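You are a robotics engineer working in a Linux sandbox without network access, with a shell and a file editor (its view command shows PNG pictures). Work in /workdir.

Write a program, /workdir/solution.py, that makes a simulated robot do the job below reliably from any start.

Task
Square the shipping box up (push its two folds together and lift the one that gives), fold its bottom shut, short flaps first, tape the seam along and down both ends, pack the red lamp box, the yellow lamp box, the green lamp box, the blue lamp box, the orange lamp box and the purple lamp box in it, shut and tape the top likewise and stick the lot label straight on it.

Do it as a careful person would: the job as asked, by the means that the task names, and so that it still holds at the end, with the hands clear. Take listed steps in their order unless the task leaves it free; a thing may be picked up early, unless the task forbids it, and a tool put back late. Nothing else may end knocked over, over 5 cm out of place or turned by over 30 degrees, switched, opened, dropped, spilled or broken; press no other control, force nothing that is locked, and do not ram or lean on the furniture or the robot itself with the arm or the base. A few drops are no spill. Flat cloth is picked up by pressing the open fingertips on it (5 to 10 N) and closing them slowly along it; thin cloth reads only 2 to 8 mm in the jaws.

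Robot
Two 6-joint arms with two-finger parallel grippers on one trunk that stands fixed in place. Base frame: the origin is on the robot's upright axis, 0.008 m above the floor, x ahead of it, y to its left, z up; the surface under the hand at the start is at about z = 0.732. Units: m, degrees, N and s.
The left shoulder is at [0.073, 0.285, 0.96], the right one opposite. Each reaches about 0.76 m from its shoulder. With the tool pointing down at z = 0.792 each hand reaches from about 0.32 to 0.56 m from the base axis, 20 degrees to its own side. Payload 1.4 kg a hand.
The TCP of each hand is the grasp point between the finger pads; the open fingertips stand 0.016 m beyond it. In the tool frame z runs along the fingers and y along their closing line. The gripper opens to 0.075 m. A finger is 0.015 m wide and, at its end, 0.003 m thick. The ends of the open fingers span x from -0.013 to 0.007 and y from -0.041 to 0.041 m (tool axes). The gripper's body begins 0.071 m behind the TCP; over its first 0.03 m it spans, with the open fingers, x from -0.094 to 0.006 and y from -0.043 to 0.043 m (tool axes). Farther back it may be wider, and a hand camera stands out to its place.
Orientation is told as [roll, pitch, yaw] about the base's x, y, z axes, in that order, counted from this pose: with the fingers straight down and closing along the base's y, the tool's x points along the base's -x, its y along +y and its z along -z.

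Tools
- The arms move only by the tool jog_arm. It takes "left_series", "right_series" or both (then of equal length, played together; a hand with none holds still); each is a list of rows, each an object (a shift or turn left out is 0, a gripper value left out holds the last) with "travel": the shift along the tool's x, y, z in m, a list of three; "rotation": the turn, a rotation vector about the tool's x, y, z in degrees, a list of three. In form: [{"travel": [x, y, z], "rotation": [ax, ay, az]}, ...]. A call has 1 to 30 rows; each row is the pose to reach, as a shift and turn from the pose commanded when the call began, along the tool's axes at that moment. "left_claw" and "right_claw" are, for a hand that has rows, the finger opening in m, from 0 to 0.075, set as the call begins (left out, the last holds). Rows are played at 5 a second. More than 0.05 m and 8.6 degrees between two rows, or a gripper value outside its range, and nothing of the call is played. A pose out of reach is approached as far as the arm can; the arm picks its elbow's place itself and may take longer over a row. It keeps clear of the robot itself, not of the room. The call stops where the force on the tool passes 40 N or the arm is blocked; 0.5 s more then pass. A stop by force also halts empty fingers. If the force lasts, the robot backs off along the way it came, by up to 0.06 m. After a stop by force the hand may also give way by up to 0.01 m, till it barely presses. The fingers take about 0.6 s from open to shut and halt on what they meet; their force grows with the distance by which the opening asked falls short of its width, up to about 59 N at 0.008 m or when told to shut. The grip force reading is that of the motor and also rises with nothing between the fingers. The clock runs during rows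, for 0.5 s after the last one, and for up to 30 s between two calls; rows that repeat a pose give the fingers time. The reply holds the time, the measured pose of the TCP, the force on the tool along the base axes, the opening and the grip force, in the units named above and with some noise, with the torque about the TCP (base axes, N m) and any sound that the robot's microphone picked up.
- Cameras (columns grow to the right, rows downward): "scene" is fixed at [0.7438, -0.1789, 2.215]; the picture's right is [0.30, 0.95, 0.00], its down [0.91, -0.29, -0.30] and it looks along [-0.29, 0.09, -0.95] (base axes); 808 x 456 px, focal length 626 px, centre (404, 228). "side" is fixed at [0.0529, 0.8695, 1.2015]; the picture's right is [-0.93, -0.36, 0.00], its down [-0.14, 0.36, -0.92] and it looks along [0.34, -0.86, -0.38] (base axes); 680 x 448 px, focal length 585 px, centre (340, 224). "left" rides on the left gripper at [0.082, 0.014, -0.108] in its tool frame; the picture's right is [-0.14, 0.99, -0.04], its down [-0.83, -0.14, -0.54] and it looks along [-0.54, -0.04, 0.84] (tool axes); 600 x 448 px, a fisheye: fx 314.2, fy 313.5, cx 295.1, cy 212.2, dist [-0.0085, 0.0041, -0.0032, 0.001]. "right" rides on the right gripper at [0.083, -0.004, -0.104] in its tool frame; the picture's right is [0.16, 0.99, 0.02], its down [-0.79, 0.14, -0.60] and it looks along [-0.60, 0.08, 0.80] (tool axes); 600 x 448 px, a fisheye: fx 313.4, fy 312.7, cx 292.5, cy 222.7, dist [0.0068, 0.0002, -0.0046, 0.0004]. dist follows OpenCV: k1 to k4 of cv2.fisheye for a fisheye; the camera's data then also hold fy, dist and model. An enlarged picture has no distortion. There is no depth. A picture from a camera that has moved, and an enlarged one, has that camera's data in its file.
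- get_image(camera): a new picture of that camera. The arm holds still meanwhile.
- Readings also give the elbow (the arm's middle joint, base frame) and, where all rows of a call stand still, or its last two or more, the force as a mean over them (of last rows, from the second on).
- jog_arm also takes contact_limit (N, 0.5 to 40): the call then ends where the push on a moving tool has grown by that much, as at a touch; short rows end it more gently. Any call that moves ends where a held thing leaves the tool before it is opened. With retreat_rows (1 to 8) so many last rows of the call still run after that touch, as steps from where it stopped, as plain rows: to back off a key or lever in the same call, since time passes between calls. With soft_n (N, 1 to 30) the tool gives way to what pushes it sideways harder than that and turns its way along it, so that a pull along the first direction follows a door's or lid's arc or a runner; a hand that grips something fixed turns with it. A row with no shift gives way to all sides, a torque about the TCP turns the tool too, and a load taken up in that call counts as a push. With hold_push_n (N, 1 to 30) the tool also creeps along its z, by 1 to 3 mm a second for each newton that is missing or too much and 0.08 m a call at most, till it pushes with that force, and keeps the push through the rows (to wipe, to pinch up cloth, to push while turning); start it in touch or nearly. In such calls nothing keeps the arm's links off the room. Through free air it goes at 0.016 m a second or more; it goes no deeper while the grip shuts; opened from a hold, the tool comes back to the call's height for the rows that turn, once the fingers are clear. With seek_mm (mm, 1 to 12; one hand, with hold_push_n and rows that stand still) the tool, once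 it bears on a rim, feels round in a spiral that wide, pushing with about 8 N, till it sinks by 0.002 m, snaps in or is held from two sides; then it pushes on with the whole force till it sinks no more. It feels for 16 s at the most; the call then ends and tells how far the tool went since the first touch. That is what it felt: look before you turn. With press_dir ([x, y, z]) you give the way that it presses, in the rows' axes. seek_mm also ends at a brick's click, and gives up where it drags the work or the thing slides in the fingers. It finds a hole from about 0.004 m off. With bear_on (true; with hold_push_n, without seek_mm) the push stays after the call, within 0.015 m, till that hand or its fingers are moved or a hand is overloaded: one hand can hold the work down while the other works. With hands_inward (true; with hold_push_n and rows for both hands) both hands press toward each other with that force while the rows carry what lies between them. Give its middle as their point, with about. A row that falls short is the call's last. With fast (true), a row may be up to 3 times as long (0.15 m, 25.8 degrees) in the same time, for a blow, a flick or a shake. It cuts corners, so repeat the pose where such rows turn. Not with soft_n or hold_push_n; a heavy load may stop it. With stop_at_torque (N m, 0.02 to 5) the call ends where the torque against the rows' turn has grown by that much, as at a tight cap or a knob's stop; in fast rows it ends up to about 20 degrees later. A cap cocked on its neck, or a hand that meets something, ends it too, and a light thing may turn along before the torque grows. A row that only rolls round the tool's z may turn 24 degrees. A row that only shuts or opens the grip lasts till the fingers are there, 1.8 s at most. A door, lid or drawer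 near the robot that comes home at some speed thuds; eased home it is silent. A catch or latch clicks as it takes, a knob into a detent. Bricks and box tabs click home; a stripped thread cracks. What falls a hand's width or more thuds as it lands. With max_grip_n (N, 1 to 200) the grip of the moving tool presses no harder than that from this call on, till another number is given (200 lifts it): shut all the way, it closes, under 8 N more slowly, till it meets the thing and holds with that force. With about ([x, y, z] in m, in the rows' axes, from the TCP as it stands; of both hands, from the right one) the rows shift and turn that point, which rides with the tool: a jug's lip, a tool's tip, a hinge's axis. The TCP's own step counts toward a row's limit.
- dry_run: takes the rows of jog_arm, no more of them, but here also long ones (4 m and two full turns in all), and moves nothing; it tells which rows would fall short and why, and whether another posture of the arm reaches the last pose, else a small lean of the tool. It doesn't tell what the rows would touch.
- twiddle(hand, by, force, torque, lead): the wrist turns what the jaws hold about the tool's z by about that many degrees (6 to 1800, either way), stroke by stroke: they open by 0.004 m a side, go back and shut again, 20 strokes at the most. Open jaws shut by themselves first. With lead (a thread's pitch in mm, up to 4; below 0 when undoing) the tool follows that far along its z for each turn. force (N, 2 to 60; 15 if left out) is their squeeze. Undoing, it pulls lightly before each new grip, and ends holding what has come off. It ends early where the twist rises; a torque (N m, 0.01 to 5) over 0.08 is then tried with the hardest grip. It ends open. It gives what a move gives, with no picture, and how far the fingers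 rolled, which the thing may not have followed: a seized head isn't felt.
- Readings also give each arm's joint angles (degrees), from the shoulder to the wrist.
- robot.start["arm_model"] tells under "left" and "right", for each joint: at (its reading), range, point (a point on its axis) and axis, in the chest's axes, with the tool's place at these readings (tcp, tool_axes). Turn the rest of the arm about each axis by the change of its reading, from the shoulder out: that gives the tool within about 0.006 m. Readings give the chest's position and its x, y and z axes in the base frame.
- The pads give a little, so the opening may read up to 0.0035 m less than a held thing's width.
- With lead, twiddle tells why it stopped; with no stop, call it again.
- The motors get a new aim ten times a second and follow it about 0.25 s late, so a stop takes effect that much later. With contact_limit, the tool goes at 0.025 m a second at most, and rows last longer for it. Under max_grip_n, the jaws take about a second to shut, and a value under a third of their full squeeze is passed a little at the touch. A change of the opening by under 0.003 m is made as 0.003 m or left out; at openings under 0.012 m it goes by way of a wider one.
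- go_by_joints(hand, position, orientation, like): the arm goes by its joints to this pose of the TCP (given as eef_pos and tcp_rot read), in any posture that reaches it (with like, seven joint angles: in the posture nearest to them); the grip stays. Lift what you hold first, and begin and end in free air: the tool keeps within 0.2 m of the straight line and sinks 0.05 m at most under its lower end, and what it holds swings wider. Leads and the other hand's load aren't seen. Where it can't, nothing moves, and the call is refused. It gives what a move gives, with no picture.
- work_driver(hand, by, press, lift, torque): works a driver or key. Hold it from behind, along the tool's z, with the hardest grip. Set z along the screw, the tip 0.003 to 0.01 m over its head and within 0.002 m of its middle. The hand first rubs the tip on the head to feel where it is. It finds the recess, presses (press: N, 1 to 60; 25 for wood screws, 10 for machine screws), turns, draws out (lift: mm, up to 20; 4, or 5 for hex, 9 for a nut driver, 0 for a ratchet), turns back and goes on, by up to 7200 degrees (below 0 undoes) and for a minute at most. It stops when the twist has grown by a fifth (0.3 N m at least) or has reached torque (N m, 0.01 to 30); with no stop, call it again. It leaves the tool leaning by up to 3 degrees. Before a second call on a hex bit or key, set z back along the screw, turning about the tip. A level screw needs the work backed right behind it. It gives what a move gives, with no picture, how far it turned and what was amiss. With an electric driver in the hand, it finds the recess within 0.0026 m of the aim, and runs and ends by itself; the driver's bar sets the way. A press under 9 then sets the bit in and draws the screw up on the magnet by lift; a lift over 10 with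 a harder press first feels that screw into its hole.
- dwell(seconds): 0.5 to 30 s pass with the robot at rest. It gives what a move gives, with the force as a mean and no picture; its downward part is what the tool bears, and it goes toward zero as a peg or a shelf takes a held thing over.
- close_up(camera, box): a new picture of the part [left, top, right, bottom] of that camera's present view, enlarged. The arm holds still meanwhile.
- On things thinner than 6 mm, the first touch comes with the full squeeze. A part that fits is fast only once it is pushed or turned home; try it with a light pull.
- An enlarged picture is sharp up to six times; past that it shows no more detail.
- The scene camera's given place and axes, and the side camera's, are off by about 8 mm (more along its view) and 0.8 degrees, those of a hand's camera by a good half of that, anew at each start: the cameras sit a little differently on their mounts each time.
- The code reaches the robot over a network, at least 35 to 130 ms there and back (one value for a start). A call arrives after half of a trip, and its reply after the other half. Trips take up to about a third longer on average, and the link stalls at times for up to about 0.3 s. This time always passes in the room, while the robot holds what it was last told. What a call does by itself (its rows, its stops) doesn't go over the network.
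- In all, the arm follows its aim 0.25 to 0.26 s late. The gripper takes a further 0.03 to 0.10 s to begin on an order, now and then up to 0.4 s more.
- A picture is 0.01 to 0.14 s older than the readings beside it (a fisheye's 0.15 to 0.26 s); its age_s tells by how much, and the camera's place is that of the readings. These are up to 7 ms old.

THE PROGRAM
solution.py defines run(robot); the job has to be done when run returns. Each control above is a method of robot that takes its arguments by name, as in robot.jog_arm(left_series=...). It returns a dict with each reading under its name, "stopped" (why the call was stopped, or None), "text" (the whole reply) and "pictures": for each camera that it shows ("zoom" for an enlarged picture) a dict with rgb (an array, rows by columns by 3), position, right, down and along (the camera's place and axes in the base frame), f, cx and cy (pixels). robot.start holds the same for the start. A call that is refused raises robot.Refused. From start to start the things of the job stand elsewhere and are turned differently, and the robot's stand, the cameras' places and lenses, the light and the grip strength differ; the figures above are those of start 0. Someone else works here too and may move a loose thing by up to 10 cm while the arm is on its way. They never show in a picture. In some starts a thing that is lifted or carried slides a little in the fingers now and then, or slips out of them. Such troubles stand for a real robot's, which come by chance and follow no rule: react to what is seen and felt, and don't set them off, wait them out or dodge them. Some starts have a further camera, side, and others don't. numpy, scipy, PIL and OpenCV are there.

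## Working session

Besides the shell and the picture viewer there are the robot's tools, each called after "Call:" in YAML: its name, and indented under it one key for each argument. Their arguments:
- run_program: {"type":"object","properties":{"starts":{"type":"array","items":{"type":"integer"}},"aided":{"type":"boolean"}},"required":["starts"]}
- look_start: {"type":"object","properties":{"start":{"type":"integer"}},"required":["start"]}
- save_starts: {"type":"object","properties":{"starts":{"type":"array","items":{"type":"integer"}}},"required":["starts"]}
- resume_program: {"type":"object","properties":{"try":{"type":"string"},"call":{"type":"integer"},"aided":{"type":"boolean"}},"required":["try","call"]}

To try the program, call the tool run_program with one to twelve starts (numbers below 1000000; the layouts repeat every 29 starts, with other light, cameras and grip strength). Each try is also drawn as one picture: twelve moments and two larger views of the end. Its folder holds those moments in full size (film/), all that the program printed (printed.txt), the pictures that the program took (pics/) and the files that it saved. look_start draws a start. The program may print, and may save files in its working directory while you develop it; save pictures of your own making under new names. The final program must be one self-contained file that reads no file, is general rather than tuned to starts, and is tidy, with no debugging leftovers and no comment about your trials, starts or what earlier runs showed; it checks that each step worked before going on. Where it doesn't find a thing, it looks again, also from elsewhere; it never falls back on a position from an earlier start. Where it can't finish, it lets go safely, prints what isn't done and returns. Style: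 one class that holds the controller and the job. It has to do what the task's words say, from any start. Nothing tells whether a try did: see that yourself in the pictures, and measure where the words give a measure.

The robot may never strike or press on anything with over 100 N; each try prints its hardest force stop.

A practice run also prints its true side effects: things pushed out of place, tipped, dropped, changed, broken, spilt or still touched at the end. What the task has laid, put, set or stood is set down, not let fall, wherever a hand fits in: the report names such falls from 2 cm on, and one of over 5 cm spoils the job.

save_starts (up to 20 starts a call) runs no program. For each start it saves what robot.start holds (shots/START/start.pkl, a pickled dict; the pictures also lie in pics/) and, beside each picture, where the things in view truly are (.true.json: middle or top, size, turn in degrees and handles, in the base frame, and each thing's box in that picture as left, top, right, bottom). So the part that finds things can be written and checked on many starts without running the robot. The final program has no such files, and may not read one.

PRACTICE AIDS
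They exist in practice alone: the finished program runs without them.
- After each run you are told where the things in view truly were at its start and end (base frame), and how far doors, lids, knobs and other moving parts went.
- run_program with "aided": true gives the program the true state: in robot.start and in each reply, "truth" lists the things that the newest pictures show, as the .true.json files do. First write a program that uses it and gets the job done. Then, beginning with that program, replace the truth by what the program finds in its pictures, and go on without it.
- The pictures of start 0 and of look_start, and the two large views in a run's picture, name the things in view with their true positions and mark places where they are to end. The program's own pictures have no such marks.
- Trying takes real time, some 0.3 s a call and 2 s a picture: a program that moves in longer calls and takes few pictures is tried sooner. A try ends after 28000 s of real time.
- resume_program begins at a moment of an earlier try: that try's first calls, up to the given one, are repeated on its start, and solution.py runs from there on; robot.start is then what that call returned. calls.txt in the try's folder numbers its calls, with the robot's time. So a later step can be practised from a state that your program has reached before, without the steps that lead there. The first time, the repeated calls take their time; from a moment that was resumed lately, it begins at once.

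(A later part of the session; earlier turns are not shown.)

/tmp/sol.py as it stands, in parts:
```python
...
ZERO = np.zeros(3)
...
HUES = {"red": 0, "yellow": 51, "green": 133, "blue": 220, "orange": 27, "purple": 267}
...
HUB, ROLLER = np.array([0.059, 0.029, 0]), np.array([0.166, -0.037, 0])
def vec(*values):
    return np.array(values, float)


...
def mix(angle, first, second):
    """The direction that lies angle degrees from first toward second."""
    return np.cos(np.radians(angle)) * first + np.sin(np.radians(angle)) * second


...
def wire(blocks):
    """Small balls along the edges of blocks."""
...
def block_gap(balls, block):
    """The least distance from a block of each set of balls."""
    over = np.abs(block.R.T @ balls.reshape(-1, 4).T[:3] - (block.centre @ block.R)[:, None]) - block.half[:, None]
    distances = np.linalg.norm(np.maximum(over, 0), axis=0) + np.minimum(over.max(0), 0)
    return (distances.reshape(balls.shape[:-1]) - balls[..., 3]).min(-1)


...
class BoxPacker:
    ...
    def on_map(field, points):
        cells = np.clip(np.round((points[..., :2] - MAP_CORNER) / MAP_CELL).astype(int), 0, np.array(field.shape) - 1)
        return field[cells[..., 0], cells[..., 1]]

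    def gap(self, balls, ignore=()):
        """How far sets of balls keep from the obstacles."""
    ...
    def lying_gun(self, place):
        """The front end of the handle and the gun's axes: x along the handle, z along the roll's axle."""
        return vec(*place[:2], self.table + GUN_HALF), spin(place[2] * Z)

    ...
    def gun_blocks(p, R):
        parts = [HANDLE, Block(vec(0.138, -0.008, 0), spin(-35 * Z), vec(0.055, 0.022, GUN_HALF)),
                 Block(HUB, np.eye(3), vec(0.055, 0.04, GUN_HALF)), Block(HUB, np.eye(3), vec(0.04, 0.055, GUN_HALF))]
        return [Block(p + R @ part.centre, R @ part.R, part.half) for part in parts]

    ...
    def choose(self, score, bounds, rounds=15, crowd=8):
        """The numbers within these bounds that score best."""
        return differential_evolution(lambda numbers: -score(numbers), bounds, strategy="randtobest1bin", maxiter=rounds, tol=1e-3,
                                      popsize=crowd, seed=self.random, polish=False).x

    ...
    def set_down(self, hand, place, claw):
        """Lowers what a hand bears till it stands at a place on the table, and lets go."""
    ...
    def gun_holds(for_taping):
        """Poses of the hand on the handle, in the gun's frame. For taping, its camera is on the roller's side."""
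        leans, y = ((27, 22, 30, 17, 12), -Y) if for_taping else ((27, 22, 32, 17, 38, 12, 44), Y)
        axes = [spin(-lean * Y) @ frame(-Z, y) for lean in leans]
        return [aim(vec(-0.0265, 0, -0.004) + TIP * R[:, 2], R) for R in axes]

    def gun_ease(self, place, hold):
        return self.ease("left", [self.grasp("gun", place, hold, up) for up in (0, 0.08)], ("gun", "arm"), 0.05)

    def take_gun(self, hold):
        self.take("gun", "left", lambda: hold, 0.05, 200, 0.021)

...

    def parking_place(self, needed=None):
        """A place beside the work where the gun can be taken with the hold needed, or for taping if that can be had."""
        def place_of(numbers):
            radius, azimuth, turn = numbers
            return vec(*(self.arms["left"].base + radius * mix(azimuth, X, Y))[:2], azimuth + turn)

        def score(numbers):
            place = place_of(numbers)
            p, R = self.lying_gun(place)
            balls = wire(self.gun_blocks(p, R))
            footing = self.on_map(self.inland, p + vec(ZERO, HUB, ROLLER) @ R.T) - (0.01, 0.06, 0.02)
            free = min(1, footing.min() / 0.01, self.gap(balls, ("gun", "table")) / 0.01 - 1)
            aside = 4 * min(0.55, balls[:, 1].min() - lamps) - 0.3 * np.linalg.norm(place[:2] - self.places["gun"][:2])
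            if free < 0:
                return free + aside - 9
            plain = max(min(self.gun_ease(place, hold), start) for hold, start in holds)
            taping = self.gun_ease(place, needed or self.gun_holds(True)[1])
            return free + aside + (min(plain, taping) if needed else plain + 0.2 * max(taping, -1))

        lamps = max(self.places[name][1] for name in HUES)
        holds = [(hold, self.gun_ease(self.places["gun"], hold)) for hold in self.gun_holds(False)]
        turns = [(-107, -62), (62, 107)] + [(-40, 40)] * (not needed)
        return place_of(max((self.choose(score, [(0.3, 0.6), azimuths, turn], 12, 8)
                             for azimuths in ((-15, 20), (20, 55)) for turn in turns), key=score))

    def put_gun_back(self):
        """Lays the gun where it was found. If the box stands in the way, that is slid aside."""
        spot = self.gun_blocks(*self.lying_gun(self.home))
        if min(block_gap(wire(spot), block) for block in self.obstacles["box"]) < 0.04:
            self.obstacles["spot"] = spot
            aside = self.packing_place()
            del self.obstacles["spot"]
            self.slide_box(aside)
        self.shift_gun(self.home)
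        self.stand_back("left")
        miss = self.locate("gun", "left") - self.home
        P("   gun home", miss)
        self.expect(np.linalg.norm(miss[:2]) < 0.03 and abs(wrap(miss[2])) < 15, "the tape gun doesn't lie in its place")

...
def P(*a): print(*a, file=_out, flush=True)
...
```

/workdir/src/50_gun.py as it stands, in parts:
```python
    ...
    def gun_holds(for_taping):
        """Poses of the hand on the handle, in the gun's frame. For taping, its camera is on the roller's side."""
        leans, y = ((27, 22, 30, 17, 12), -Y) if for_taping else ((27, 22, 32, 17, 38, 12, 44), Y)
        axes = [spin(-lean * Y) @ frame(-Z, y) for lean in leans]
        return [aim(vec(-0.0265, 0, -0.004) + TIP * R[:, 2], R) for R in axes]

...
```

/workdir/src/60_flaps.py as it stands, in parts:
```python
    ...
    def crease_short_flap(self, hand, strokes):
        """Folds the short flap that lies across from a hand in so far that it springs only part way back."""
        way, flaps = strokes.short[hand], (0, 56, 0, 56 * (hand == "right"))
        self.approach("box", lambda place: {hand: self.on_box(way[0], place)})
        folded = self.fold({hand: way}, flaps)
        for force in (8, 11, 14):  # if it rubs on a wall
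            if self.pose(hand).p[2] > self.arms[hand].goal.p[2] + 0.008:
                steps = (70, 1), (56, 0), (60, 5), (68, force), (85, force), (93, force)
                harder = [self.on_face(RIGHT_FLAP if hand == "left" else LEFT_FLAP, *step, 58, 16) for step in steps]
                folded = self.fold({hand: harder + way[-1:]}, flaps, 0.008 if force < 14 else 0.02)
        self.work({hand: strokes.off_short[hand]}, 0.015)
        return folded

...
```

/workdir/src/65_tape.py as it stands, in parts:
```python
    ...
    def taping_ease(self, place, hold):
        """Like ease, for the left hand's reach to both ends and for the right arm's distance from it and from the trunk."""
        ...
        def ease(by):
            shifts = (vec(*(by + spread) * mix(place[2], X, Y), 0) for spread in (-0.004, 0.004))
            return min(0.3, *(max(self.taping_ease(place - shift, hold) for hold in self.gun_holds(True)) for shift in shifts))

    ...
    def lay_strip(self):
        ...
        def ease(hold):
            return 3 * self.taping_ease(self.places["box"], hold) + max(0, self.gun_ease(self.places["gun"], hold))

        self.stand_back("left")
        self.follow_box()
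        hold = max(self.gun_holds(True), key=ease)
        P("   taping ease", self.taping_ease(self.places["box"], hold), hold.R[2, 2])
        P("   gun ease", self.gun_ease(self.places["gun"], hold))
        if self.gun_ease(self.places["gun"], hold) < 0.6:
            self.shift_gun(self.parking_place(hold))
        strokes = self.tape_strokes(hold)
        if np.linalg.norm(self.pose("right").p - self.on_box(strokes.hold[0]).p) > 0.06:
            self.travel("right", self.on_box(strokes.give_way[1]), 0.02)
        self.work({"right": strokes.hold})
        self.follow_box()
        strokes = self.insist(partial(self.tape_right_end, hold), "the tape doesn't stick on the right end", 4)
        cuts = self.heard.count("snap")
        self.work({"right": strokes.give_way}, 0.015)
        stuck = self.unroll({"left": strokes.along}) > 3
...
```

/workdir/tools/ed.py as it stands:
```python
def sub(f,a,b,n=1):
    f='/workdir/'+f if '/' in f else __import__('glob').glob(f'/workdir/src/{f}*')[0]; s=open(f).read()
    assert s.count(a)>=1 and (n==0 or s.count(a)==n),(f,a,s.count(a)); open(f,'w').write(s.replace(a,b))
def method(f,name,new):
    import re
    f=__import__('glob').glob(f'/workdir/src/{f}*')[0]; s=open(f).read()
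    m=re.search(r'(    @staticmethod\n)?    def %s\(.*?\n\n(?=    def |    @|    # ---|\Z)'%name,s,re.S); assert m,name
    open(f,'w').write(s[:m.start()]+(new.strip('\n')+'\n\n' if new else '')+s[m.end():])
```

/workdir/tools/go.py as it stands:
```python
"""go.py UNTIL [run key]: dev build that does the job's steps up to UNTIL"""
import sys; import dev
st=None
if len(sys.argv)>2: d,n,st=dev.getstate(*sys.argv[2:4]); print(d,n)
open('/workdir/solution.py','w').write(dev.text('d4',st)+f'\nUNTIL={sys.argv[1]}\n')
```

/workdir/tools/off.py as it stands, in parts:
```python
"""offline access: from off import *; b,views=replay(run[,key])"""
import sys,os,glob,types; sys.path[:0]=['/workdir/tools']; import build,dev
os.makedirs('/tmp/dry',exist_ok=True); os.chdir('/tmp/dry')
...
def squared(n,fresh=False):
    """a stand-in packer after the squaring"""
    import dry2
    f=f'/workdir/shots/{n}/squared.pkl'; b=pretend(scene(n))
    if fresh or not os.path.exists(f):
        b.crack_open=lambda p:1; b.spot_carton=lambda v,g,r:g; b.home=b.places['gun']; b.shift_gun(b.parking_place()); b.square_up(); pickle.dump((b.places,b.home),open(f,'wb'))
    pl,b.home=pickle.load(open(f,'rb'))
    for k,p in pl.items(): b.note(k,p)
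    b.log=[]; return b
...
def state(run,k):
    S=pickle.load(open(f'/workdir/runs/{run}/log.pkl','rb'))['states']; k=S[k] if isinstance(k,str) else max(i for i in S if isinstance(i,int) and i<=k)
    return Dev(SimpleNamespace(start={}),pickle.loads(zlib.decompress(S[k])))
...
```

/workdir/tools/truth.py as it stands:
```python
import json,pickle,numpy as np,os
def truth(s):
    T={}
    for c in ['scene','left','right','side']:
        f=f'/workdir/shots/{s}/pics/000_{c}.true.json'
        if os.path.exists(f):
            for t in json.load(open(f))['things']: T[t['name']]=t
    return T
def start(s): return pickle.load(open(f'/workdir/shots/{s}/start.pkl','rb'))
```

Call:
resume_program:
  try: "124_start177"
  call: 440
  aided: true

```text
start 177: the program ran to its end; ended at 1172 s after 150 calls; force stops 0; side effects: none; picture: runs/130_start177/film.png
truly, at the start (base frame, m): shipping box middle [0.472, 0.069, 0.735], turned -88.0 degrees; red lamp box middle [0.316, -0.224, 0.777], turned 42.0 degrees; shipping box inside top [0.423, 0.068, 0.811], turned -88.0 degrees; yellow lamp box middle [0.383, -0.257, 0.777], turned -160.0 degrees; green lamp box middle [0.384, -0.418, 0.777], turned -133.0 degrees; blue lamp box middle [0.371, -0.509, 0.777], turned 38.0 degrees; orange lamp box middle [0.493, -0.281, 0.777], turned 177.0 degrees; purple lamp box middle [0.378, -0.332, 0.777], turned -2.0 degrees; lot label middle [0.499, 0.501, 0.808], turned -67.0 degrees; shipping box back bottom flap middle [0.383, -0.083, 0.744], turned to 0.0 degrees (shut 90.0, open 0.0); shipping box front bottom flap middle [0.379, 0.066, 0.735], turned to 0.0 degrees (shut 90.0, open 0.0); shipping box left bottom flap middle [0.382,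 0.102, 0.741], turned to 0.0 degrees (shut 90.0, open 0.0); shipping box back wall middle [0.477, -0.081, 0.744], turned to 178.0 degrees (shut 90.0, open 0.0); shipping box left wall middle [0.471, 0.104, 0.741], turned to 2.0 degrees (shut 90.0, open 0.0); shipping box back top flap middle [0.57, -0.078, 0.744], turned to 0.0 degrees (shut 90.0, open 0.0); shipping box front top flap middle [0.566, 0.072, 0.735], turned to 0.0 degrees (shut 90.0, open 0.0)
truly, at the end (base frame, m): shipping box middle [0.511, 0.121, 0.79], turned -69.0 degrees; orange lamp box middle [0.444, 0.025, 0.784], turned 20.0 degrees; lot label middle [0.475, 0.103, 0.848], turned -160.0 degrees; shipping box left top flap middle [0.416, 0.16, 0.842], turned to 89.8 degrees (shut 90.0, open 0.0); shipping box left wall middle [0.401, 0.196, 0.79], turned to 87.5 degrees (shut 90.0, open 0.0); blue tape gun middle [0.449, 0.339, 0.762], turned 4.0 degrees; shipping box right top flap middle [0.465, 0.022, 0.842], turned to 89.8 degrees (shut 90.0, open 0.0); shipping box back top flap middle [0.406, 0.074, 0.846], turned to 90.1 degrees (shut 90.0, open 0.0); shipping box right wall middle [0.48, -0.014, 0.79], turned to 87.5 degrees (shut 90.0, open 0.0); shipping box back wall middle [0.37, 0.061, 0.79], turned to 92.5 degrees (shut 90.0, open 0.0); label feeder middle [0.534, 0.516, 0.77], turned -67.0 degrees; shipping box left bottom flap middle [0.416, 0.16, 0.738], turned to 89.7 degrees (shut 90.0, open 0.0); shipping box front top flap middle [0.476, 0.108, 0.846], turned to 90.2 degrees (shut 90.0, open 0.0)
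truly, parts that move: shipping box back bottom flap turns from 90 (shut) to 0 (open) degrees: 0 at the start, 0 to 90.1 on the way, 90 at the end; shipping box front bottom flap turns from 90 (shut) to 0 (open) degrees: 0 at the start, 0 to 90.1 on the way, 90 at the end; shipping box left bottom flap turns from 90 (shut) to 0 (open) degrees: 0 at the start, 0 to 89.8 on the way, 89.7 at the end; shipping box back wall turns from 90 (shut) to 0 (open) degrees: 178 at the start, 92.5 to 178 on the way, 92.5 at the end; shipping box left wall turns from 90 (shut) to 0 (open) degrees: 2 at the start, 2 to 87.5 on the way, 87.5 at the end; shipping box back top flap turns from 90 (shut) to 0 (open) degrees: 0 at the start, -4.7 to 90.3 on the way, 90.1 at the end; shipping box front top flap turns from 90 (shut) to 0 (open) degrees: 0 at the start, -0.4 to 90.3 on the way, 90.2 at the end; shipping box left top flap turns from 90 (shut) to 0 (open) degrees: 0.5 at the start, 0.5 to 96.4 on the way, 89.8 at the end
```

```bash
cd /workdir; cat runs/130*/out.txt | grep -v '^   box\|^ *File\|^ *~\|^    ' | cut -c1-150 | head -60
```

```text
   miss left [22.  2. 22.]
  [444] (0, 56, 0, 0) T: [0.523, 0.114, 0.79] -74.0 90 in [0.449, 0.093, 0.741] th [87.4, 92.6] bb=90 bt=0 ft=0 rb=89 rt=61
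   miss left [16.  2. 17.]
  [446] (0, 56, 0, 0) T: [0.516, 0.126, 0.79] -75.0 90 in None th [87.4, 92.6] bb=90 bt=0 fb=90 ft=0 rb=89 rt=62
   miss left [-3. -4. 11.]
  [448] (0, 56, 0, 0) T: [0.505, 0.146, 0.79] -77.0 90 in [0.43, 0.129, 0.741] th [87.4, 92.6] bb=90 bt=0 ft=0 rb=89 rt=80
   miss left [-17. -14.  -8.]
  [450] (0, 56, 0, 0) T: [0.506, 0.146, 0.79] -77.0 90 in [0.431, 0.128, 0.741] th [92.6, 87.4] bb=90 bt=2 ft=0 rb=89 rt=100
   apart 0.228962427928996
   miss right [-8. -1.  2.]
  [466] (0, 56, 0, 56) T: [0.519, 0.117, 0.79] -75.0 90 in None th [87.5, 92.5] bb=90 bt=2 ft=0 lb=89 lt=96 rt=86
   miss right [ 0. -1. -3.]
  [471] (0, 90, 0, 90) T: [0.52, 0.116, 0.79] -75.0 90 in None th [87.5, 92.5] bb=90 bt=2 ft=0 lb=89 lt=91 rt=99
   miss left [-3.  4.  8.]
  [474] (0, 90, 40, 90) T: [0.52, 0.116, 0.79] -75.0 90 in None th [87.5, 92.5] bb=90 bt=0 ft=35 lb=89 lt=91 rt=98
   miss left [-7.  6. -3.]
  [477] (0, 90, 90, 90) T: [0.511, 0.121, 0.79] -69.0 90 in None th [87.5, 92.5] bt=-1 fb=90 ft=90 lb=89 lt=89 rt=89
   nudge 0 0.3 0.3
[482] reach (travel) -11.6 left [  6.  17.  71.  98.  27. -25.]
   miss left [ -4. -15.   0.]
  [484] (90, 90, 90, 90) T: [0.511, 0.121, 0.79] -69.0 90 in None th [87.5, 92.5] bt=90 ft=90 lb=89 lt=90 rt=90

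== [486] t=963.5 s16
   done: fold its top shut cpu 4
   taping ease 0.5603959690653689 -0.8910065241883678
   gun ease 1.0
   seat [ 0.0002  0.0002 -0.0001  0.0026 -1.2689  0.2597] 0.94
   roll [-2.6 -2.8  0.2] 0.84 up 0
   press [-3.  6.  4.] [ 6. -5. -9.] 31
 -40 -48R -44R -35 -27 -19R -9 8R 7RRRRR   box [  0.438   0.092 -69.007  93.456  89.8    90.     89.95   90.073] 0.94
   seat [ 0.0001 -0.     -0.0002  0.0215 -1.0517  0.1838] 0.95
   roll [ 1.7 -2.1 -0.1] 0.9 up 0.0
   press [1. 5. 6.] [-1. -6. -4.] 42
 -18 -13 -23R -31 -39 -48R[537] !! heard: snap
[541] reach (travel) -29.6 left [ -3.  49.  34. 113. 115. -63.]
   seat [ 0.0006  0.0001 -0.0001 -0.1106 -1.3738  0.4422] 0.9

== [547] t=1073.9 s17
   done: tape its top cpu 4
   seat [-0.0004 -0.0001  0.0001 -0.177   0.2913  0.3554] 0.91
   gun home [ 0.0037 -0.0028 -0.1441]

== [564] t=1101.4 s18
   done: put the tape gun back cpu 1
[567] reach (travel) -22.4 left [-30. -10.  45. 109.  91.   1.]
   label [ 0.0005 -0.0003  0.1416] 0.85
   label [0.0021 0.0003 0.4929] 0.57
[577] reach (travel) -2.3 right [43. 64. 23. 70. 92.  5.]
   label at [-0.0001 -0.0015 -0.3015  0.0007]

== [590] t=1171.9 s19
   done: stick the label on cpu 2

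== [590] t=1171.9 end
```

```bash
cd /workdir; cat > /tmp/e.py <<'E'
import sys; sys.path.insert(0,'/workdir/tools')
from ed import *
sub('60','for force in (8, 11, 14):','for force in (11, 14, 16):')
sub('60',', flaps, 0.008 if force < 14 else 0.02)',', flaps, 0.02)')
method('50','shift_gun','''
    def shifting(self, place):
        """The best hold for taking the gun to a place, and its ease."""
        return max(((hold, min(self.gun_ease(end, hold) for end in (self.places["gun"], place)))
                    for hold in self.gun_holds(False) + self.gun_holds(True)), key=lambda choice: choice[1])

    def shift_gun(self, place):
        self.take_gun(self.shifting(place)[0])
        self.set_down("left", place, 0.05)
''')
method('50','parking_place','''
    def parking_place(self, needed=None):
        """A place beside the work where the gun can be taken with the hold needed, or for taping if that can be had."""
        def place_of(numbers):
            radius, azimuth, turn = numbers
            return vec(*(self.arms["left"].base + radius * mix(azimuth, X, Y))[:2], azimuth + turn)

        def score(numbers):
            place = place_of(numbers)
            p, R = self.lying_gun(place)
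            balls = wire(self.gun_blocks(p, R))
            footing = self.on_map(self.inland, p + vec(ZERO, HUB, ROLLER) @ R.T) - (0.01, 0.06, 0.02)
            free = min(1, footing.min() / 0.01, self.gap(balls, ("gun", "table")) / 0.01 - 1)
            aside = 4 * min(0.55, balls[:, 1].min() - lamps) - 0.3 * np.linalg.norm(place[:2] - self.places["gun"][:2])
            if free < 0:
                return free + aside - 40
            laying = max(self.gun_ease(place, hold) for hold in holds)
            taping = [self.gun_ease(place, hold) for hold in (self.gun_holds(True)[2], needed) if hold]
            return 0.5 * free + aside + 1.5 * (laying + sum(taping[1:])) + 0.4 * max(taping[0], -1)

        lamps = max(self.places[name][1] for name in HUES)
        holds = self.gun_holds(False)[::2] + self.gun_holds(False)[3:6:2] + self.gun_holds(True)[::3]
        eases = [self.gun_ease(self.places["gun"], hold) for hold in holds]
        holds = [hold for hold, ease in zip(holds, eases) if ease > max(eases) - 0.2]
        turns = [(-107, -62), (62, 107)] + [(-40, 40)] * (not needed)
        return place_of(max((self.choose(score, [(0.3, 0.6), azimuths, turn], 12, 8)
                             for azimuths in ((-15, 20), (20, 55)) for turn in turns), key=score))
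''')
sub('65','''        if self.gun_ease(self.places["gun"], hold) < 0.6:
            self.shift_gun(self.parking_place(hold))
''','''        self.lay_gun_ready(hold)
''')
sub('50','''    def put_gun_back(self):''','''    def lay_gun_ready(self, hold):
        """Shifts the gun if it is hard to take with this hold where it lies, and easier elsewhere."""
        present = self.gun_ease(self.places["gun"], hold)
        if present < 0.6:
            place = self.parking_place(hold)
            P("   repark", present, self.shifting(place)[1], self.gun_ease(place, hold))
            if min(self.shifting(place)[1], self.gun_ease(place, hold)) > present + 0.15:
                self.shift_gun(place)

    def put_gun_back(self):''')
E
./py /tmp/e.py; cat > /tmp/c47.py <<'E'
import sys,glob; sys.path.insert(0,'/workdir/tools')
from off import *
for run in sys.argv[1:]:
  for tag in ('s1','s5','s16'):
    try: b=state(run,tag)
    except KeyError: continue
    hold=None
    if tag!='s1':
        hold=max(b.gun_holds(True),key=lambda h:3*b.taping_ease(b.places['box'],h)+max(0,b.gun_ease(b.places['gun'],h)))
        if b.gun_ease(b.places['gun'],hold)>.6: continue
    t=time.process_time(); p=b.parking_place(hold); t=time.process_time()-t
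    balls=wire(b.gun_blocks(*b.lying_gun(p)))
    print(run,tag,b.places['gun'].round(2),p.round(3),'shift %.2f'%b.shifting(p)[1],'tap',np.round([b.gun_ease(p,h) for h in b.gun_holds(True)],1),'gap %.0f'%(1000*b.gap(balls,('gun','table'))),'ymin %.3f'%balls[:,1].min(),'cpu %.0f'%t)
E
./py /tmp/c47.py 124_start126 124_start173 124_start180 & ./py /tmp/c47.py 124_start169 124_start174 124_start175 124_start176 124_start182; wait
```

```text
124_start126 s1 [ 0.36  0.35 12.57] [  0.525   0.44  -71.121] shift 1.00 tap [0.3 0.5 0.1 0.6 0.8] gap 27 ymin 0.248 cpu 7
124_start126 s5 [0.36 0.37 8.93] [ 0.486  0.356 87.114] shift 1.00 tap [0.9 1.  0.6 1.  1. ] gap 19 ymin 0.228 cpu 5
124_start126 s16 [ 0.48  0.34 86.14] [ 0.46   0.343 68.331] shift 0.93 tap [1.  1.  0.8 1.  1. ] gap 22 ymin 0.220 cpu 4
124_start173 s1 [0.38 0.23 5.24] [ 0.307  0.485 56.246] shift 1.00 tap [-6.6 -6.8 -6.5 -7.1 -7.3] gap 24 ymin 0.373 cpu 5
124_start173 s5 [ 0.3   0.48 50.98] [ 0.596  0.266 68.702] shift 1.00 tap [1. 1. 1. 1. 1.] gap 13 ymin 0.143 cpu 4
124_start173 s16 [ 0.34  0.43 87.34] [  0.341   0.41  110.065] shift 0.47 tap [0.6 0.6 0.6 0.7 0.7] gap 10 ymin 0.286 cpu 3
124_start180 s1 [ 0.58  0.24 25.77] [  0.579   0.542 -40.283] shift 1.00 tap [ 1.   0.8  1.  -1.5 -2.2] gap 25 ymin 0.388 cpu 8
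124_start180 s5 [  0.56   0.56 -41.01] [  0.559   0.545 -37.657] shift 1.00 tap [1. 1. 1. 1. 1.] gap 11 ymin 0.395 cpu 3
124_start169 s1 [0.4  0.36 0.2 ] [  0.349   0.497 103.843] shift 1.00 tap [1. 1. 1. 1. 1.] gap 29 ymin 0.370 cpu 12
124_start174 s1 [ 0.52  0.24 50.18] [ 0.584  0.436 76.635] shift 1.00 tap [1. 1. 1. 1. 1.] gap 20 ymin 0.309 cpu 10
124_start175 s1 [ 0.57  0.26 31.86] [  0.522   0.58  -41.136] shift 1.00 tap [1. 1. 1. 1. 1.] gap 21 ymin 0.425 cpu 8
124_start176 s1 [  0.51   0.36 -11.15] [  0.459   0.48  114.425] shift 1.00 tap [1. 1. 1. 1. 1.] gap 37 ymin 0.358 cpu 12
124_start182 s1 [ 0.43  0.31 -5.55] [  0.361   0.429 116.827] shift 1.00 tap [1.  1.  1.  1.  0.9] gap 26 ymin 0.310 cpu 11
```

```bash
cd /workdir; cat > /tmp/e.py <<'E'
import sys; sys.path.insert(0,'/workdir/tools')
from ed import *
sub('50','''self.gap(balls, ("gun", "table")) / 0.01 - 1)
''','''self.gap(balls, ("gun", "table")) / 0.01 - 1,
                       *(block_gap(balls, wall) / 0.02 - 1.5 for wall in self.obstacles.get("box", ())))
''')
sub('50','''        holds = self.gun_holds(False)[::2] + self.gun_holds(False)[3:6:2] + self.gun_holds(True)[::3]
''','''        holds = self.gun_holds(False) + self.gun_holds(True)[::3]
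''')
sub('50','((27, 22, 32, 17, 38, 12, 44), Y)','((27, 20, 35, 12, 44), Y)')
E
./py /tmp/e.py; ./py /tmp/c47.py 124_start173; cd tools; ../py go.py 19
```

```text
124_start173 s1 [0.38 0.23 5.24] [ 0.307  0.485 56.246] shift 1.00 tap [-6.6 -6.8 -6.5 -7.1 -7.3] gap 24 ymin 0.373 cpu 5
124_start173 s5 [ 0.3   0.48 50.98] [ 0.589  0.263 71.001] shift 1.00 tap [1.  1.  0.9 1.  1. ] gap 14 ymin 0.138 cpu 4
124_start173 s16 [ 0.34  0.43 87.34] [ 0.336  0.417 96.573] shift 0.47 tap [0.7 0.7 0.7 0.7 0.8] gap 12 ymin 0.289 cpu 3
```

Call:
run_program:
  starts: [126,173,179,183,184,185,186,187,188,189,190,191]
  aided: true

```text
start 126: the program ran to its end; ended at 571 s after 301 calls; force stops 0; side effects: small carton front bottom is still touched; sc gun is still touched; picture: runs/131_start126/film.png
truly, at the start (base frame, m): red lamp box middle [0.346, -0.217, 0.775], turned 84.0 degrees; shipping box inside top [0.373, 0.165, 0.811], turned -112.0 degrees; yellow lamp box middle [0.43, -0.211, 0.775], turned -143.0 degrees; green lamp box middle [0.424, -0.406, 0.775], turned -8.0 degrees; blue lamp box middle [0.454, -0.281, 0.775], turned -24.0 degrees; orange lamp box middle [0.378, -0.344, 0.775], turned 153.0 degrees; purple lamp box middle [0.572, -0.337, 0.775], turned 121.0 degrees; lot label middle [0.335, 0.534, 0.808], turned -76.0 degrees; shipping box back bottom flap middle [0.275, 0.043, 0.743], turned to 0.0 degrees (shut 90.0, open 0.0); shipping box right bottom flap middle [0.265, 0.009, 0.737], turned to -0.0 degrees (shut 90.0, open 0.0); shipping box back wall middle [0.362, 0.008, 0.743], turned to 178.0 degrees (shut 90.0, open 0.0); shipping box right wall middle [0.348, -0.025, 0.737], turned to 2.0 degrees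 (shut 90.0, open 0.0); shipping box front bottom flap middle [0.332, 0.182, 0.734], turned to 0.0 degrees (shut 90.0, open 0.0); shipping box back top flap middle [0.449, -0.028, 0.743], turned to 0.0 degrees (shut 90.0, open 0.0); shipping box right top flap middle [0.432, -0.059, 0.737], turned to -0.0 degrees (shut 90.0, open 0.0); shipping box left bottom flap middle [0.349, 0.213, 0.741], turned to 0.0 degrees (shut 90.0, open 0.0)
truly, at the end (base frame, m): shipping box middle [0.354, 0.056, 0.864], turned -73.0 degrees; red lamp box middle [0.342, -0.429, 0.775], turned -180.0 degrees; shipping box inside top [0.427, 0.078, 0.914], turned -73.0 degrees; yellow lamp box middle [0.426, -0.485, 0.775], turned 164.0 degrees; green lamp box middle [0.424, -0.406, 0.775], turned -8.0 degrees; blue lamp box middle [0.454, -0.281, 0.775], turned -24.0 degrees; orange lamp box middle [0.378, -0.344, 0.775], turned 153.0 degrees; purple lamp box middle [0.572, -0.337, 0.775], turned 121.0 degrees; lot label middle [0.335, 0.534, 0.808], turned -76.0 degrees; shipping box right bottom flap middle [0.451, 0.005, 0.916], turned to 90.0 degrees (shut 90.0, open 0.0); shipping box right wall middle [0.461, -0.032, 0.864], turned to 87.4 degrees (shut 90.0, open 0.0); blue tape gun middle [0.402, 0.216, 1.072], turned -71.0 degrees; shipping box front bottom flap middle [0.391, 0.067, 0.919], turned to 90.3 degrees (shut 90.0, open 0.0); shipping box back bottom flap middle [0.466, 0.083, 0.919], turned to 90.3 degrees (shut 90.0, open 0.0); shipping box right top flap middle [0.461, -0.032, 0.774], turned to -0.0 degrees (shut 90.0, open 0.0); shipping box back wall middle [0.503, 0.094, 0.864], turned to 92.6 degrees (shut 90.0, open 0.0)
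truly, parts that move: shipping box back bottom flap turns from 90 (shut) to 0 (open) degrees: 0 at the start, -12.5 to 90.3 on the way, 90.3 at the end; shipping box right bottom flap turns from 90 (shut) to 0 (open) degrees: -0 at the start, -0.1 to 106.4 on the way, 90 at the end; shipping box back wall turns from 90 (shut) to 0 (open) degrees: 178 at the start, 45 to 178 on the way, 92.6 at the end; shipping box right wall turns from 90 (shut) to 0 (open) degrees: 2 at the start, 2 to 135 on the way, 87.4 at the end; shipping box front bottom flap turns from 90 (shut) to 0 (open) degrees: 0 at the start, -6.1 to 90.3 on the way, 90.3 at the end; shipping box back top flap turns from 90 (shut) to 0 (open) degrees: 0 at the start, 0 to 0 on the way, -0 at the end; shipping box right top flap turns from 90 (shut) to 0 (open) degrees: -0 at the start, -0 to -0 on the way, -0 at the end; shipping box left bottom flap turns from 90 (shut) to 0 (open) degrees: 0 at the start, 0 to 116 on the way, 90 at the end

start 173: the program ran to its end; ended at 1179 s after 590 calls; force stops 0; side effects: none; picture: runs/131_start173/film.png
truly, at the start (base frame, m): red lamp box middle [0.352, -0.347, 0.774], turned -15.0 degrees; shipping box inside top [0.429, 0.048, 0.809], turned -80.0 degrees; yellow lamp box middle [0.314, -0.181, 0.774], turned -121.0 degrees; green lamp box middle [0.488, -0.255, 0.774], turned -57.0 degrees; blue lamp box middle [0.396, -0.416, 0.774], turned -96.0 degrees; orange lamp box middle [0.487, -0.495, 0.774], turned 102.0 degrees; purple lamp box middle [0.335, -0.487, 0.774], turned 58.0 degrees; lot label middle [0.405, 0.457, 0.805], turned -112.0 degrees; shipping box front bottom flap middle [0.385, 0.041, 0.732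], turned to 0.0 degrees (shut 90.0, open 0.0); shipping box left bottom flap middle [0.383, 0.076, 0.738], turned to 0.0 degrees (shut 90.0, open 0.0); shipping box back bottom flap middle [0.411, -0.107, 0.741], turned to 0.0 degrees (shut 90.0, open 0.0); shipping box right bottom flap middle [0.421, -0.141, 0.735], turned to -0.0 degrees (shut 90.0, open 0.0); shipping box left wall middle [0.472, 0.091, 0.738], turned to 2.0 degrees (shut 90.0, open 0.0); shipping box back wall middle [0.504, -0.091, 0.741], turned to 178.0 degrees (shut 90.0, open 0.0); blue tape gun middle [0.404, 0.244, 0.759], turned 6.0 degrees; shipping box left top flap middle [0.56, 0.107, 0.738], turned to 0.0 degrees (shut 90.0, open 0.0)
truly, at the end (base frame, m): shipping box middle [0.496, 0.037, 0.788], turned -58.0 degrees; red lamp box middle [0.44, 0.074, 0.781], turned -149.0 degrees; shipping box inside top [0.431, -0.004, 0.738], turned -58.0 degrees; yellow lamp box middle [0.512, -0.039, 0.781], turned 31.0 degrees; green lamp box middle [0.475, 0.02, 0.777], turned -57.0 degrees; blue lamp box middle [0.385, 0.038, 0.781], turned 120.0 degrees; orange lamp box middle [0.456, -0.07, 0.781], turned -60.0 degrees; purple lamp box middle [0.417, -0.017, 0.777], turned 122.0 degrees; lot label middle [0.464, 0.016, 0.845], turned -147.0 degrees; shipping box back top flap middle [0.4, -0.027, 0.843], turned to 90.1 degrees (shut 90.0, open 0.0); shipping box back wall middle [0.368, -0.048, 0.788], turned to 91.2 degrees (shut 90.0, open 0.0); shipping box right top flap middle [0.471, -0.068, 0.839], turned to 89.8 degrees (shut 90.0, open 0.0); shipping box right wall middle [0.492, -0.1, 0.788], turned to 88.8 degrees (shut 90.0, open 0.0); label feeder middle [0.44, 0.443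, 0.768], turned -112.0 degrees; shipping box left top flap middle [0.393, 0.057, 0.839], turned to 89.8 degrees (shut 90.0, open 0.0); shipping box front top flap middle [0.464, 0.017, 0.843], turned to 90.1 degrees (shut 90.0, open 0.0)
truly, parts that move: shipping box front bottom flap turns from 90 (shut) to 0 (open) degrees: 0 at the start, -5.8 to 90.3 on the way, 90 at the end; shipping box left bottom flap turns from 90 (shut) to 0 (open) degrees: 0 at the start, 0 to 107.3 on the way, 89.7 at the end; shipping box back bottom flap turns from 90 (shut) to 0 (open) degrees: 0 at the start, -4 to 90.3 on the way, 90 at the end; shipping box right bottom flap turns from 90 (shut) to 0 (open) degrees: -0 at the start, -0 to 106.8 on the way, 89.7 at the end; shipping box left wall turns from 90 (shut) to 0 (open) degrees: 2 at the start, 2 to 135 on the way, 88.8 at the end; shipping box back wall turns from 90 (shut) to 0 (open) degrees: 178 at the start, 45 to 178 on the way, 91.2 at the end; shipping box left top flap turns from 90 (shut) to 0 (open) degrees: 0 at the start, 0 to 98 on the way, 89.8 at the end; shipping box front top flap turns from 90 (shut) to 0 (open) degrees: 0 at the start, -1.4 to 90.3 on the way, 90.1 at the end

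start 179: the program ran to its end; ended at 1045 s after 515 calls; force stops 0; side effects: none; picture: runs/131_start179/film.png
truly, at the start (base frame, m): shipping box middle [0.518, -0.016, 0.752], turned -78.0 degrees; red lamp box middle [0.575, -0.354, 0.792], turned 81.0 degrees; shipping box inside top [0.47, -0.026, 0.828], turned -78.0 degrees; yellow lamp box middle [0.492, -0.336, 0.792], turned -145.0 degrees; green lamp box middle [0.386, -0.485, 0.792], turned -48.0 degrees; blue lamp box middle [0.397, -0.329, 0.792], turned -104.0 degrees; orange lamp box middle [0.488, -0.498, 0.792], turned -113.0 degrees; purple lamp box middle [0.401, -0.566, 0.792], turned -125.0 degrees; lot label middle [0.497, 0.397, 0.825], turned -123.0 degrees; shipping box left bottom flap middle [0.423, 0.0, 0.758], turned to 0.0 degrees (shut 90.0, open 0.0); shipping box front bottom flap middle [0.426, -0.035, 0.752], turned to 0.0 degrees (shut 90.0, open 0.0); shipping box left wall middle [0.511, 0.019, 0.758], turned to 2.0 degrees (shut 90.0, open 0.0); shipping box back bottom flap middle [0.457, -0.182, 0.761], turned to 0.0 degrees (shut 90.0, open 0.0); shipping box right bottom flap middle [0.468, -0.215, 0.754], turned to -0.0 degrees (shut 90.0, open 0.0); shipping box back wall middle [0.549, -0.162, 0.761], turned to 178.0 degrees (shut 90.0, open 0.0); shipping box left top flap middle [0.599, 0.037, 0.758], turned to 0.0 degrees (shut 90.0, open 0.0)
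truly, at the end (base frame, m): shipping box middle [0.503, -0.108, 0.807], turned -72.0 degrees; red lamp box middle [0.451, -0.058, 0.8], turned 106.0 degrees; shipping box inside top [0.43, -0.132, 0.758], turned -72.0 degrees; yellow lamp box middle [0.496, -0.184, 0.8], turned 18.0 degrees; green lamp box middle [0.474, -0.121, 0.796], turned 19.0 degrees; blue lamp box middle [0.392, -0.074, 0.8], turned 106.0 degrees; orange lamp box middle [0.435, -0.202, 0.8], turned -73.0 degrees; purple lamp box middle [0.413, -0.136, 0.796], turned -72.0 degrees; lot label middle [0.466, -0.122, 0.865], turned -162.0 degrees; shipping box back top flap middle [0.395, -0.147, 0.863], turned to 90.2 degrees (shut 90.0, open 0.0); shipping box back wall middle [0.358, -0.159, 0.807], turned to 91.4 degrees (shut 90.0, open 0.0); shipping box right top flap middle [0.453, -0.204, 0.859], turned to 89.9 degrees (shut 90.0, open 0.0); shipping box left top flap middle [0.409, -0.064, 0.859], turned to 89.9 degrees (shut 90.0, open 0.0); shipping box front top flap middle [0.467, -0.12, 0.863], turned to 90.2 degrees (shut 90.0, open 0.0); shipping box right wall middle [0.466, -0.24, 0.807], turned to 88.6 degrees (shut 90.0, open 0.0); shipping box back bottom flap middle [0.395, -0.147, 0.752], turned to 90.0 degrees (shut 90.0, open 0.0)
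truly, parts that move: shipping box left bottom flap turns from 90 (shut) to 0 (open) degrees: 0 at the start, 0 to 108.2 on the way, 89.7 at the end; shipping box front bottom flap turns from 90 (shut) to 0 (open) degrees: 0 at the start, -4.5 to 90.3 on the way, 90 at the end; shipping box left wall turns from 90 (shut) to 0 (open) degrees: 2 at the start, 2 to 135 on the way, 88.6 at the end; shipping box back bottom flap turns from 90 (shut) to 0 (open) degrees: 0 at the start, -7.2 to 90.3 on the way, 90 at the end; shipping box right bottom flap turns from 90 (shut) to 0 (open) degrees: -0 at the start, -0 to 107.2 on the way, 89.7 at the end; shipping box back wall turns from 90 (shut) to 0 (open) degrees: 178 at the start, 45 to 178 on the way, 91.4 at the end; shipping box left top flap turns from 90 (shut) to 0 (open) degrees: 0 at the start, 0 to 97.5 on the way, 89.9 at the end; shipping box front top flap turns from 90 (shut) to 0 (open) degrees: 0 at the start, -1 to 90.3 on the way, 90.2 at the end

start 183: the program ran to its end; ended at 1052 s after 526 calls; force stops 0; side effects: none; picture: runs/131_start183/film.png
truly, at the start (base frame, m): shipping box middle [0.418, 0.145, 0.733], turned -81.0 degrees; red lamp box middle [0.509, -0.266, 0.775], turned 134.0 degrees; shipping box inside top [0.369, 0.137, 0.81], turned -81.0 degrees; yellow lamp box middle [0.475, -0.203, 0.775], turned -90.0 degrees; green lamp box middle [0.56, -0.379, 0.775], turned -119.0 degrees; blue lamp box middle [0.39, -0.312, 0.775], turned 142.0 degrees; orange lamp box middle [0.37, -0.236, 0.775], turned 73.0 degrees; purple lamp box middle [0.366, -0.42, 0.775], turned 151.0 degrees; lot label middle [0.544, 0.537, 0.806], turned -80.0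 degrees; shipping box front bottom flap middle [0.325, 0.131, 0.733], turned to 0.0 degrees (shut 90.0, open 0.0); shipping box left bottom flap middle [0.323, 0.166, 0.74], turned to 0.0 degrees (shut 90.0, open 0.0); shipping box back bottom flap middle [0.348, -0.018, 0.742], turned to 0.0 degrees (shut 90.0, open 0.0); shipping box right bottom flap middle [0.358, -0.052, 0.736], turned to -0.0 degrees (shut 90.0, open 0.0); shipping box left wall middle [0.412, 0.18, 0.74], turned to 2.0 degrees (shut 90.0, open 0.0); shipping box back wall middle [0.441, -0.003, 0.742], turned to 178.0 degrees (shut 90.0, open 0.0); shipping box right wall middle [0.446, -0.038, 0.736], turned to 2.0 degrees (shut 90.0, open 0.0)
truly, at the end (base frame, m): shipping box middle [0.524, 0.068, 0.789], turned -66.0 degrees; red lamp box middle [0.468, 0.113, 0.782], turned 110.0 degrees; shipping box inside top [0.454, 0.037, 0.739], turned -66.0 degrees; yellow lamp box middle [0.529, -0.01, 0.782], turned 25.0 degrees; green lamp box middle [0.501, 0.054, 0.779], turned 116.0 degrees; blue lamp box middle [0.411, 0.094, 0.782], turned 114.0 degrees; orange lamp box middle [0.473, -0.033, 0.782], turned -155.0 degrees; purple lamp box middle [0.443, 0.028, 0.779], turned -65.0 degrees; lot label middle [0.494, 0.049, 0.847], turned -156.0 degrees
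truly, parts that move: shipping box front bottom flap turns from 90 (shut) to 0 (open) degrees: 0 at the start, -4.9 to 90.3 on the way, 90 at the end; shipping box left bottom flap turns from 90 (shut) to 0 (open) degrees: 0 at the start, 0 to 110.5 on the way, 89.7 at the end; shipping box back bottom flap turns from 90 (shut) to 0 (open) degrees: 0 at the start, -6.3 to 90.3 on the way, 90 at the end; shipping box right bottom flap turns from 90 (shut) to 0 (open) degrees: -0 at the start, -0 to 110.9 on the way, 89.7 at the end; shipping box left wall turns from 90 (shut) to 0 (open) degrees: 2 at the start, 2 to 135 on the way, 88.5 at the end; shipping box back wall turns from 90 (shut) to 0 (open) degrees: 178 at the start, 45 to 178 on the way, 91.5 at the end; shipping box right wall turns from 90 (shut) to 0 (open) degrees: 2 at the start, 2 to 91.7 on the way, 88.5 at the end; shipping box left top flap turns from 90 (shut) to 0 (open) degrees: 0 at the start, 0 to 97 on the way, 89.8 at the end

start 184: the program ran to its end; ended at 1161 s after 554 calls; force stops 0; side effects: none; picture: runs/131_start184/film.png
truly, at the start (base frame, m): shipping box middle [0.419, 0.146, 0.734], turned -112.0 degrees; red lamp box middle [0.346, -0.217, 0.775], turned 84.0 degrees; shipping box inside top [0.373, 0.165, 0.811], turned -112.0 degrees; yellow lamp box middle [0.43, -0.211, 0.775], turned -143.0 degrees; green lamp box middle [0.424, -0.406, 0.775], turned -8.0 degrees; blue lamp box middle [0.454, -0.281, 0.775], turned -24.0 degrees; orange lamp box middle [0.378, -0.344, 0.775], turned 153.0 degrees; purple lamp box middle [0.572, -0.337, 0.775], turned 121.0 degrees; lot label middle [0.335, 0.534, 0.808], turned -76.0 degrees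; shipping box back bottom flap middle [0.275, 0.043, 0.743], turned to 0.0 degrees (shut 90.0, open 0.0); shipping box right bottom flap middle [0.265, 0.009, 0.737], turned to -0.0 degrees (shut 90.0, open 0.0); shipping box back wall middle [0.362, 0.008, 0.743], turned to 178.0 degrees (shut 90.0, open 0.0); shipping box right wall middle [0.348, -0.025, 0.737], turned to 2.0 degrees (shut 90.0, open 0.0); shipping box back top flap middle [0.449, -0.028, 0.743], turned to 0.0 degrees (shut 90.0, open 0.0); shipping box front bottom flap middle [0.332, 0.182, 0.734], turned to 0.0 degrees (shut 90.0, open 0.0); shipping box right top flap middle [0.432, -0.059, 0.737], turned to -0.0 degrees (shut 90.0, open 0.0)
truly, at the end (base frame, m): shipping box middle [0.525, 0.076, 0.79], turned -70.0 degrees; red lamp box middle [0.473, 0.128, 0.782], turned 20.0 degrees; shipping box inside top [0.453, 0.05, 0.74], turned -70.0 degrees; yellow lamp box middle [0.52, 0.005, 0.782], turned 113.0 degrees; green lamp box middle [0.495, 0.07, 0.778], turned -158.0 degrees; blue lamp box middle [0.412, 0.109, 0.782], turned -160.0 degrees; orange lamp box middle [0.46, -0.017, 0.782], turned -69.0 degrees; purple lamp box middle [0.434, 0.047, 0.778], turned 111.0 degrees; lot label middle [0.486, 0.07, 0.848], turned -161.0 degrees; blue tape gun middle [0.394, 0.37, 0.762], turned 11.0 degrees
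truly, parts that move: shipping box back bottom flap turns from 90 (shut) to 0 (open) degrees: 0 at the start, -10.8 to 90.3 on the way, 90 at the end; shipping box right bottom flap turns from 90 (shut) to 0 (open) degrees: -0 at the start, -0.1 to 105.1 on the way, 89.7 at the end; shipping box back wall turns from 90 (shut) to 0 (open) degrees: 178 at the start, 45 to 178 on the way, 90 at the end; shipping box right wall turns from 90 (shut) to 0 (open) degrees: 2 at the start, 2 to 135 on the way, 90 at the end; shipping box back top flap turns from 90 (shut) to 0 (open) degrees: 0 at the start, -3.4 to 90.3 on the way, 90.2 at the end; shipping box front bottom flap turns from 90 (shut) to 0 (open) degrees: 0 at the start, -5.1 to 90.3 on the way, 90 at the end; shipping box right top flap turns from 90 (shut) to 0 (open) degrees: -0 at the start, -0 to 94.6 on the way, 89.9 at the end; shipping box left bottom flap turns from 90 (shut) to 0 (open) degrees: 0 at the start, 0 to 109.3 on the way, 89.7 at the end

start 185: the program ran to its end; ended at 1232 s after 588 calls; force stops 0; side effects: none; picture: runs/131_start185/film.png
truly, at the start (base frame, m): shipping box middle [0.525, 0.162, 0.736], turned -76.0 degrees; red lamp box middle [0.637, -0.26, 0.777], turned -153.0 degrees; shipping box inside top [0.477, 0.15, 0.813], turned -76.0 degrees; yellow lamp box middle [0.473, -0.367, 0.777], turned -10.0 degrees; green lamp box middle [0.449, -0.21, 0.777], turned 64.0 degrees; blue lamp box middle [0.513, -0.487, 0.777], turned -11.0 degrees; orange lamp box middle [0.625, -0.17, 0.777], turned -23.0 degrees; purple lamp box middle [0.511, -0.153, 0.777], turned 23.0 degrees; lot label middle [0.405, 0.54, 0.809], turned -106.0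 degrees; shipping box front bottom flap middle [0.434, 0.14, 0.736], turned to 0.0 degrees (shut 90.0, open 0.0); shipping box left bottom flap middle [0.429, 0.175, 0.742], turned to 0.0 degrees (shut 90.0, open 0.0); shipping box back bottom flap middle [0.469, -0.006, 0.745], turned to 0.0 degrees (shut 90.0, open 0.0); shipping box left wall middle [0.517, 0.196, 0.742], turned to 2.0 degrees (shut 90.0, open 0.0); shipping box back wall middle [0.56, 0.017, 0.745], turned to 178.0 degrees (shut 90.0, open 0.0); shipping box left top flap middle [0.604, 0.218, 0.742], turned to 0.0 degrees (shut 90.0, open 0.0); shipping box front top flap middle [0.616, 0.184, 0.736], turned to 0.0 degrees (shut 90.0, open 0.0)
truly, at the end (base frame, m): shipping box middle [0.537, 0.019, 0.791], turned -65.0 degrees; red lamp box middle [0.479, 0.065, 0.784], turned 23.0 degrees; shipping box inside top [0.468, -0.013, 0.742], turned -65.0 degrees; yellow lamp box middle [0.541, -0.054, 0.784], turned -153.0 degrees; green lamp box middle [0.512, 0.004, 0.78], turned -155.0 degrees; blue lamp box middle [0.421, 0.04, 0.784], turned -157.0 degrees; orange lamp box middle [0.483, -0.082, 0.784], turned 24.0 degrees; purple lamp box middle [0.452, -0.022, 0.78], turned 27.0 degrees; lot label middle [0.508, 0.005, 0.849], turned -155.0 degrees
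truly, parts that move: shipping box front bottom flap turns from 90 (shut) to 0 (open) degrees: 0 at the start, -6.2 to 90.3 on the way, 90 at the end; shipping box left bottom flap turns from 90 (shut) to 0 (open) degrees: 0 at the start, 0 to 108.8 on the way, 89.7 at the end; shipping box back bottom flap turns from 90 (shut) to 0 (open) degrees: 0 at the start, -5.2 to 90.3 on the way, 90 at the end; shipping box left wall turns from 90 (shut) to 0 (open) degrees: 2 at the start, 2 to 135 on the way, 88.9 at the end; shipping box back wall turns from 90 (shut) to 0 (open) degrees: 178 at the start, 45 to 178 on the way, 91.1 at the end; shipping box left top flap turns from 90 (shut) to 0 (open) degrees: 0 at the start, 0 to 96.6 on the way, 89.9 at the end; shipping box front top flap turns from 90 (shut) to 0 (open) degrees: 0 at the start, -0.5 to 90.3 on the way, 90.2 at the end; shipping box back top flap turns from 90 (shut) to 0 (open) degrees: 0 at the start, -5.3 to 90.3 on the way, 90.2 at the end

start 186: the program ran to its end; ended at 1048 s after 527 calls; force stops 0; side effects: none; picture: runs/131_start186/film.png
truly, at the start (base frame, m): shipping box middle [0.465, 0.079, 0.735], turned -85.0 degrees; red lamp box middle [0.315, -0.213, 0.776], turned 60.0 degrees; shipping box inside top [0.416, 0.074, 0.812], turned -85.0 degrees; yellow lamp box middle [0.327, -0.452, 0.776], turned -15.0 degrees; green lamp box middle [0.514, -0.405, 0.776], turned 123.0 degrees; blue lamp box middle [0.414, -0.378, 0.776], turned -27.0 degrees; orange lamp box middle [0.525, -0.317, 0.776], turned -42.0 degrees; purple lamp box middle [0.426, -0.268, 0.776], turned -40.0 degrees; lot label middle [0.468, 0.44, 0.809], turned -95.0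 degrees; shipping box front bottom flap middle [0.372, 0.07, 0.735], turned to 0.0 degrees (shut 90.0, open 0.0); shipping box left bottom flap middle [0.373, 0.106, 0.742], turned to 0.0 degrees (shut 90.0, open 0.0); shipping box back bottom flap middle [0.385, -0.079, 0.744], turned to 0.0 degrees (shut 90.0, open 0.0); shipping box right bottom flap middle [0.393, -0.113, 0.738], turned to -0.0 degrees (shut 90.0, open 0.0); shipping box left wall middle [0.462, 0.114, 0.742], turned to 2.0 degrees (shut 90.0, open 0.0); shipping box back wall middle [0.479, -0.07, 0.744], turned to 178.0 degrees (shut 90.0, open 0.0); shipping box left top flap middle [0.552, 0.122, 0.742], turned to 0.0 degrees (shut 90.0, open 0.0)
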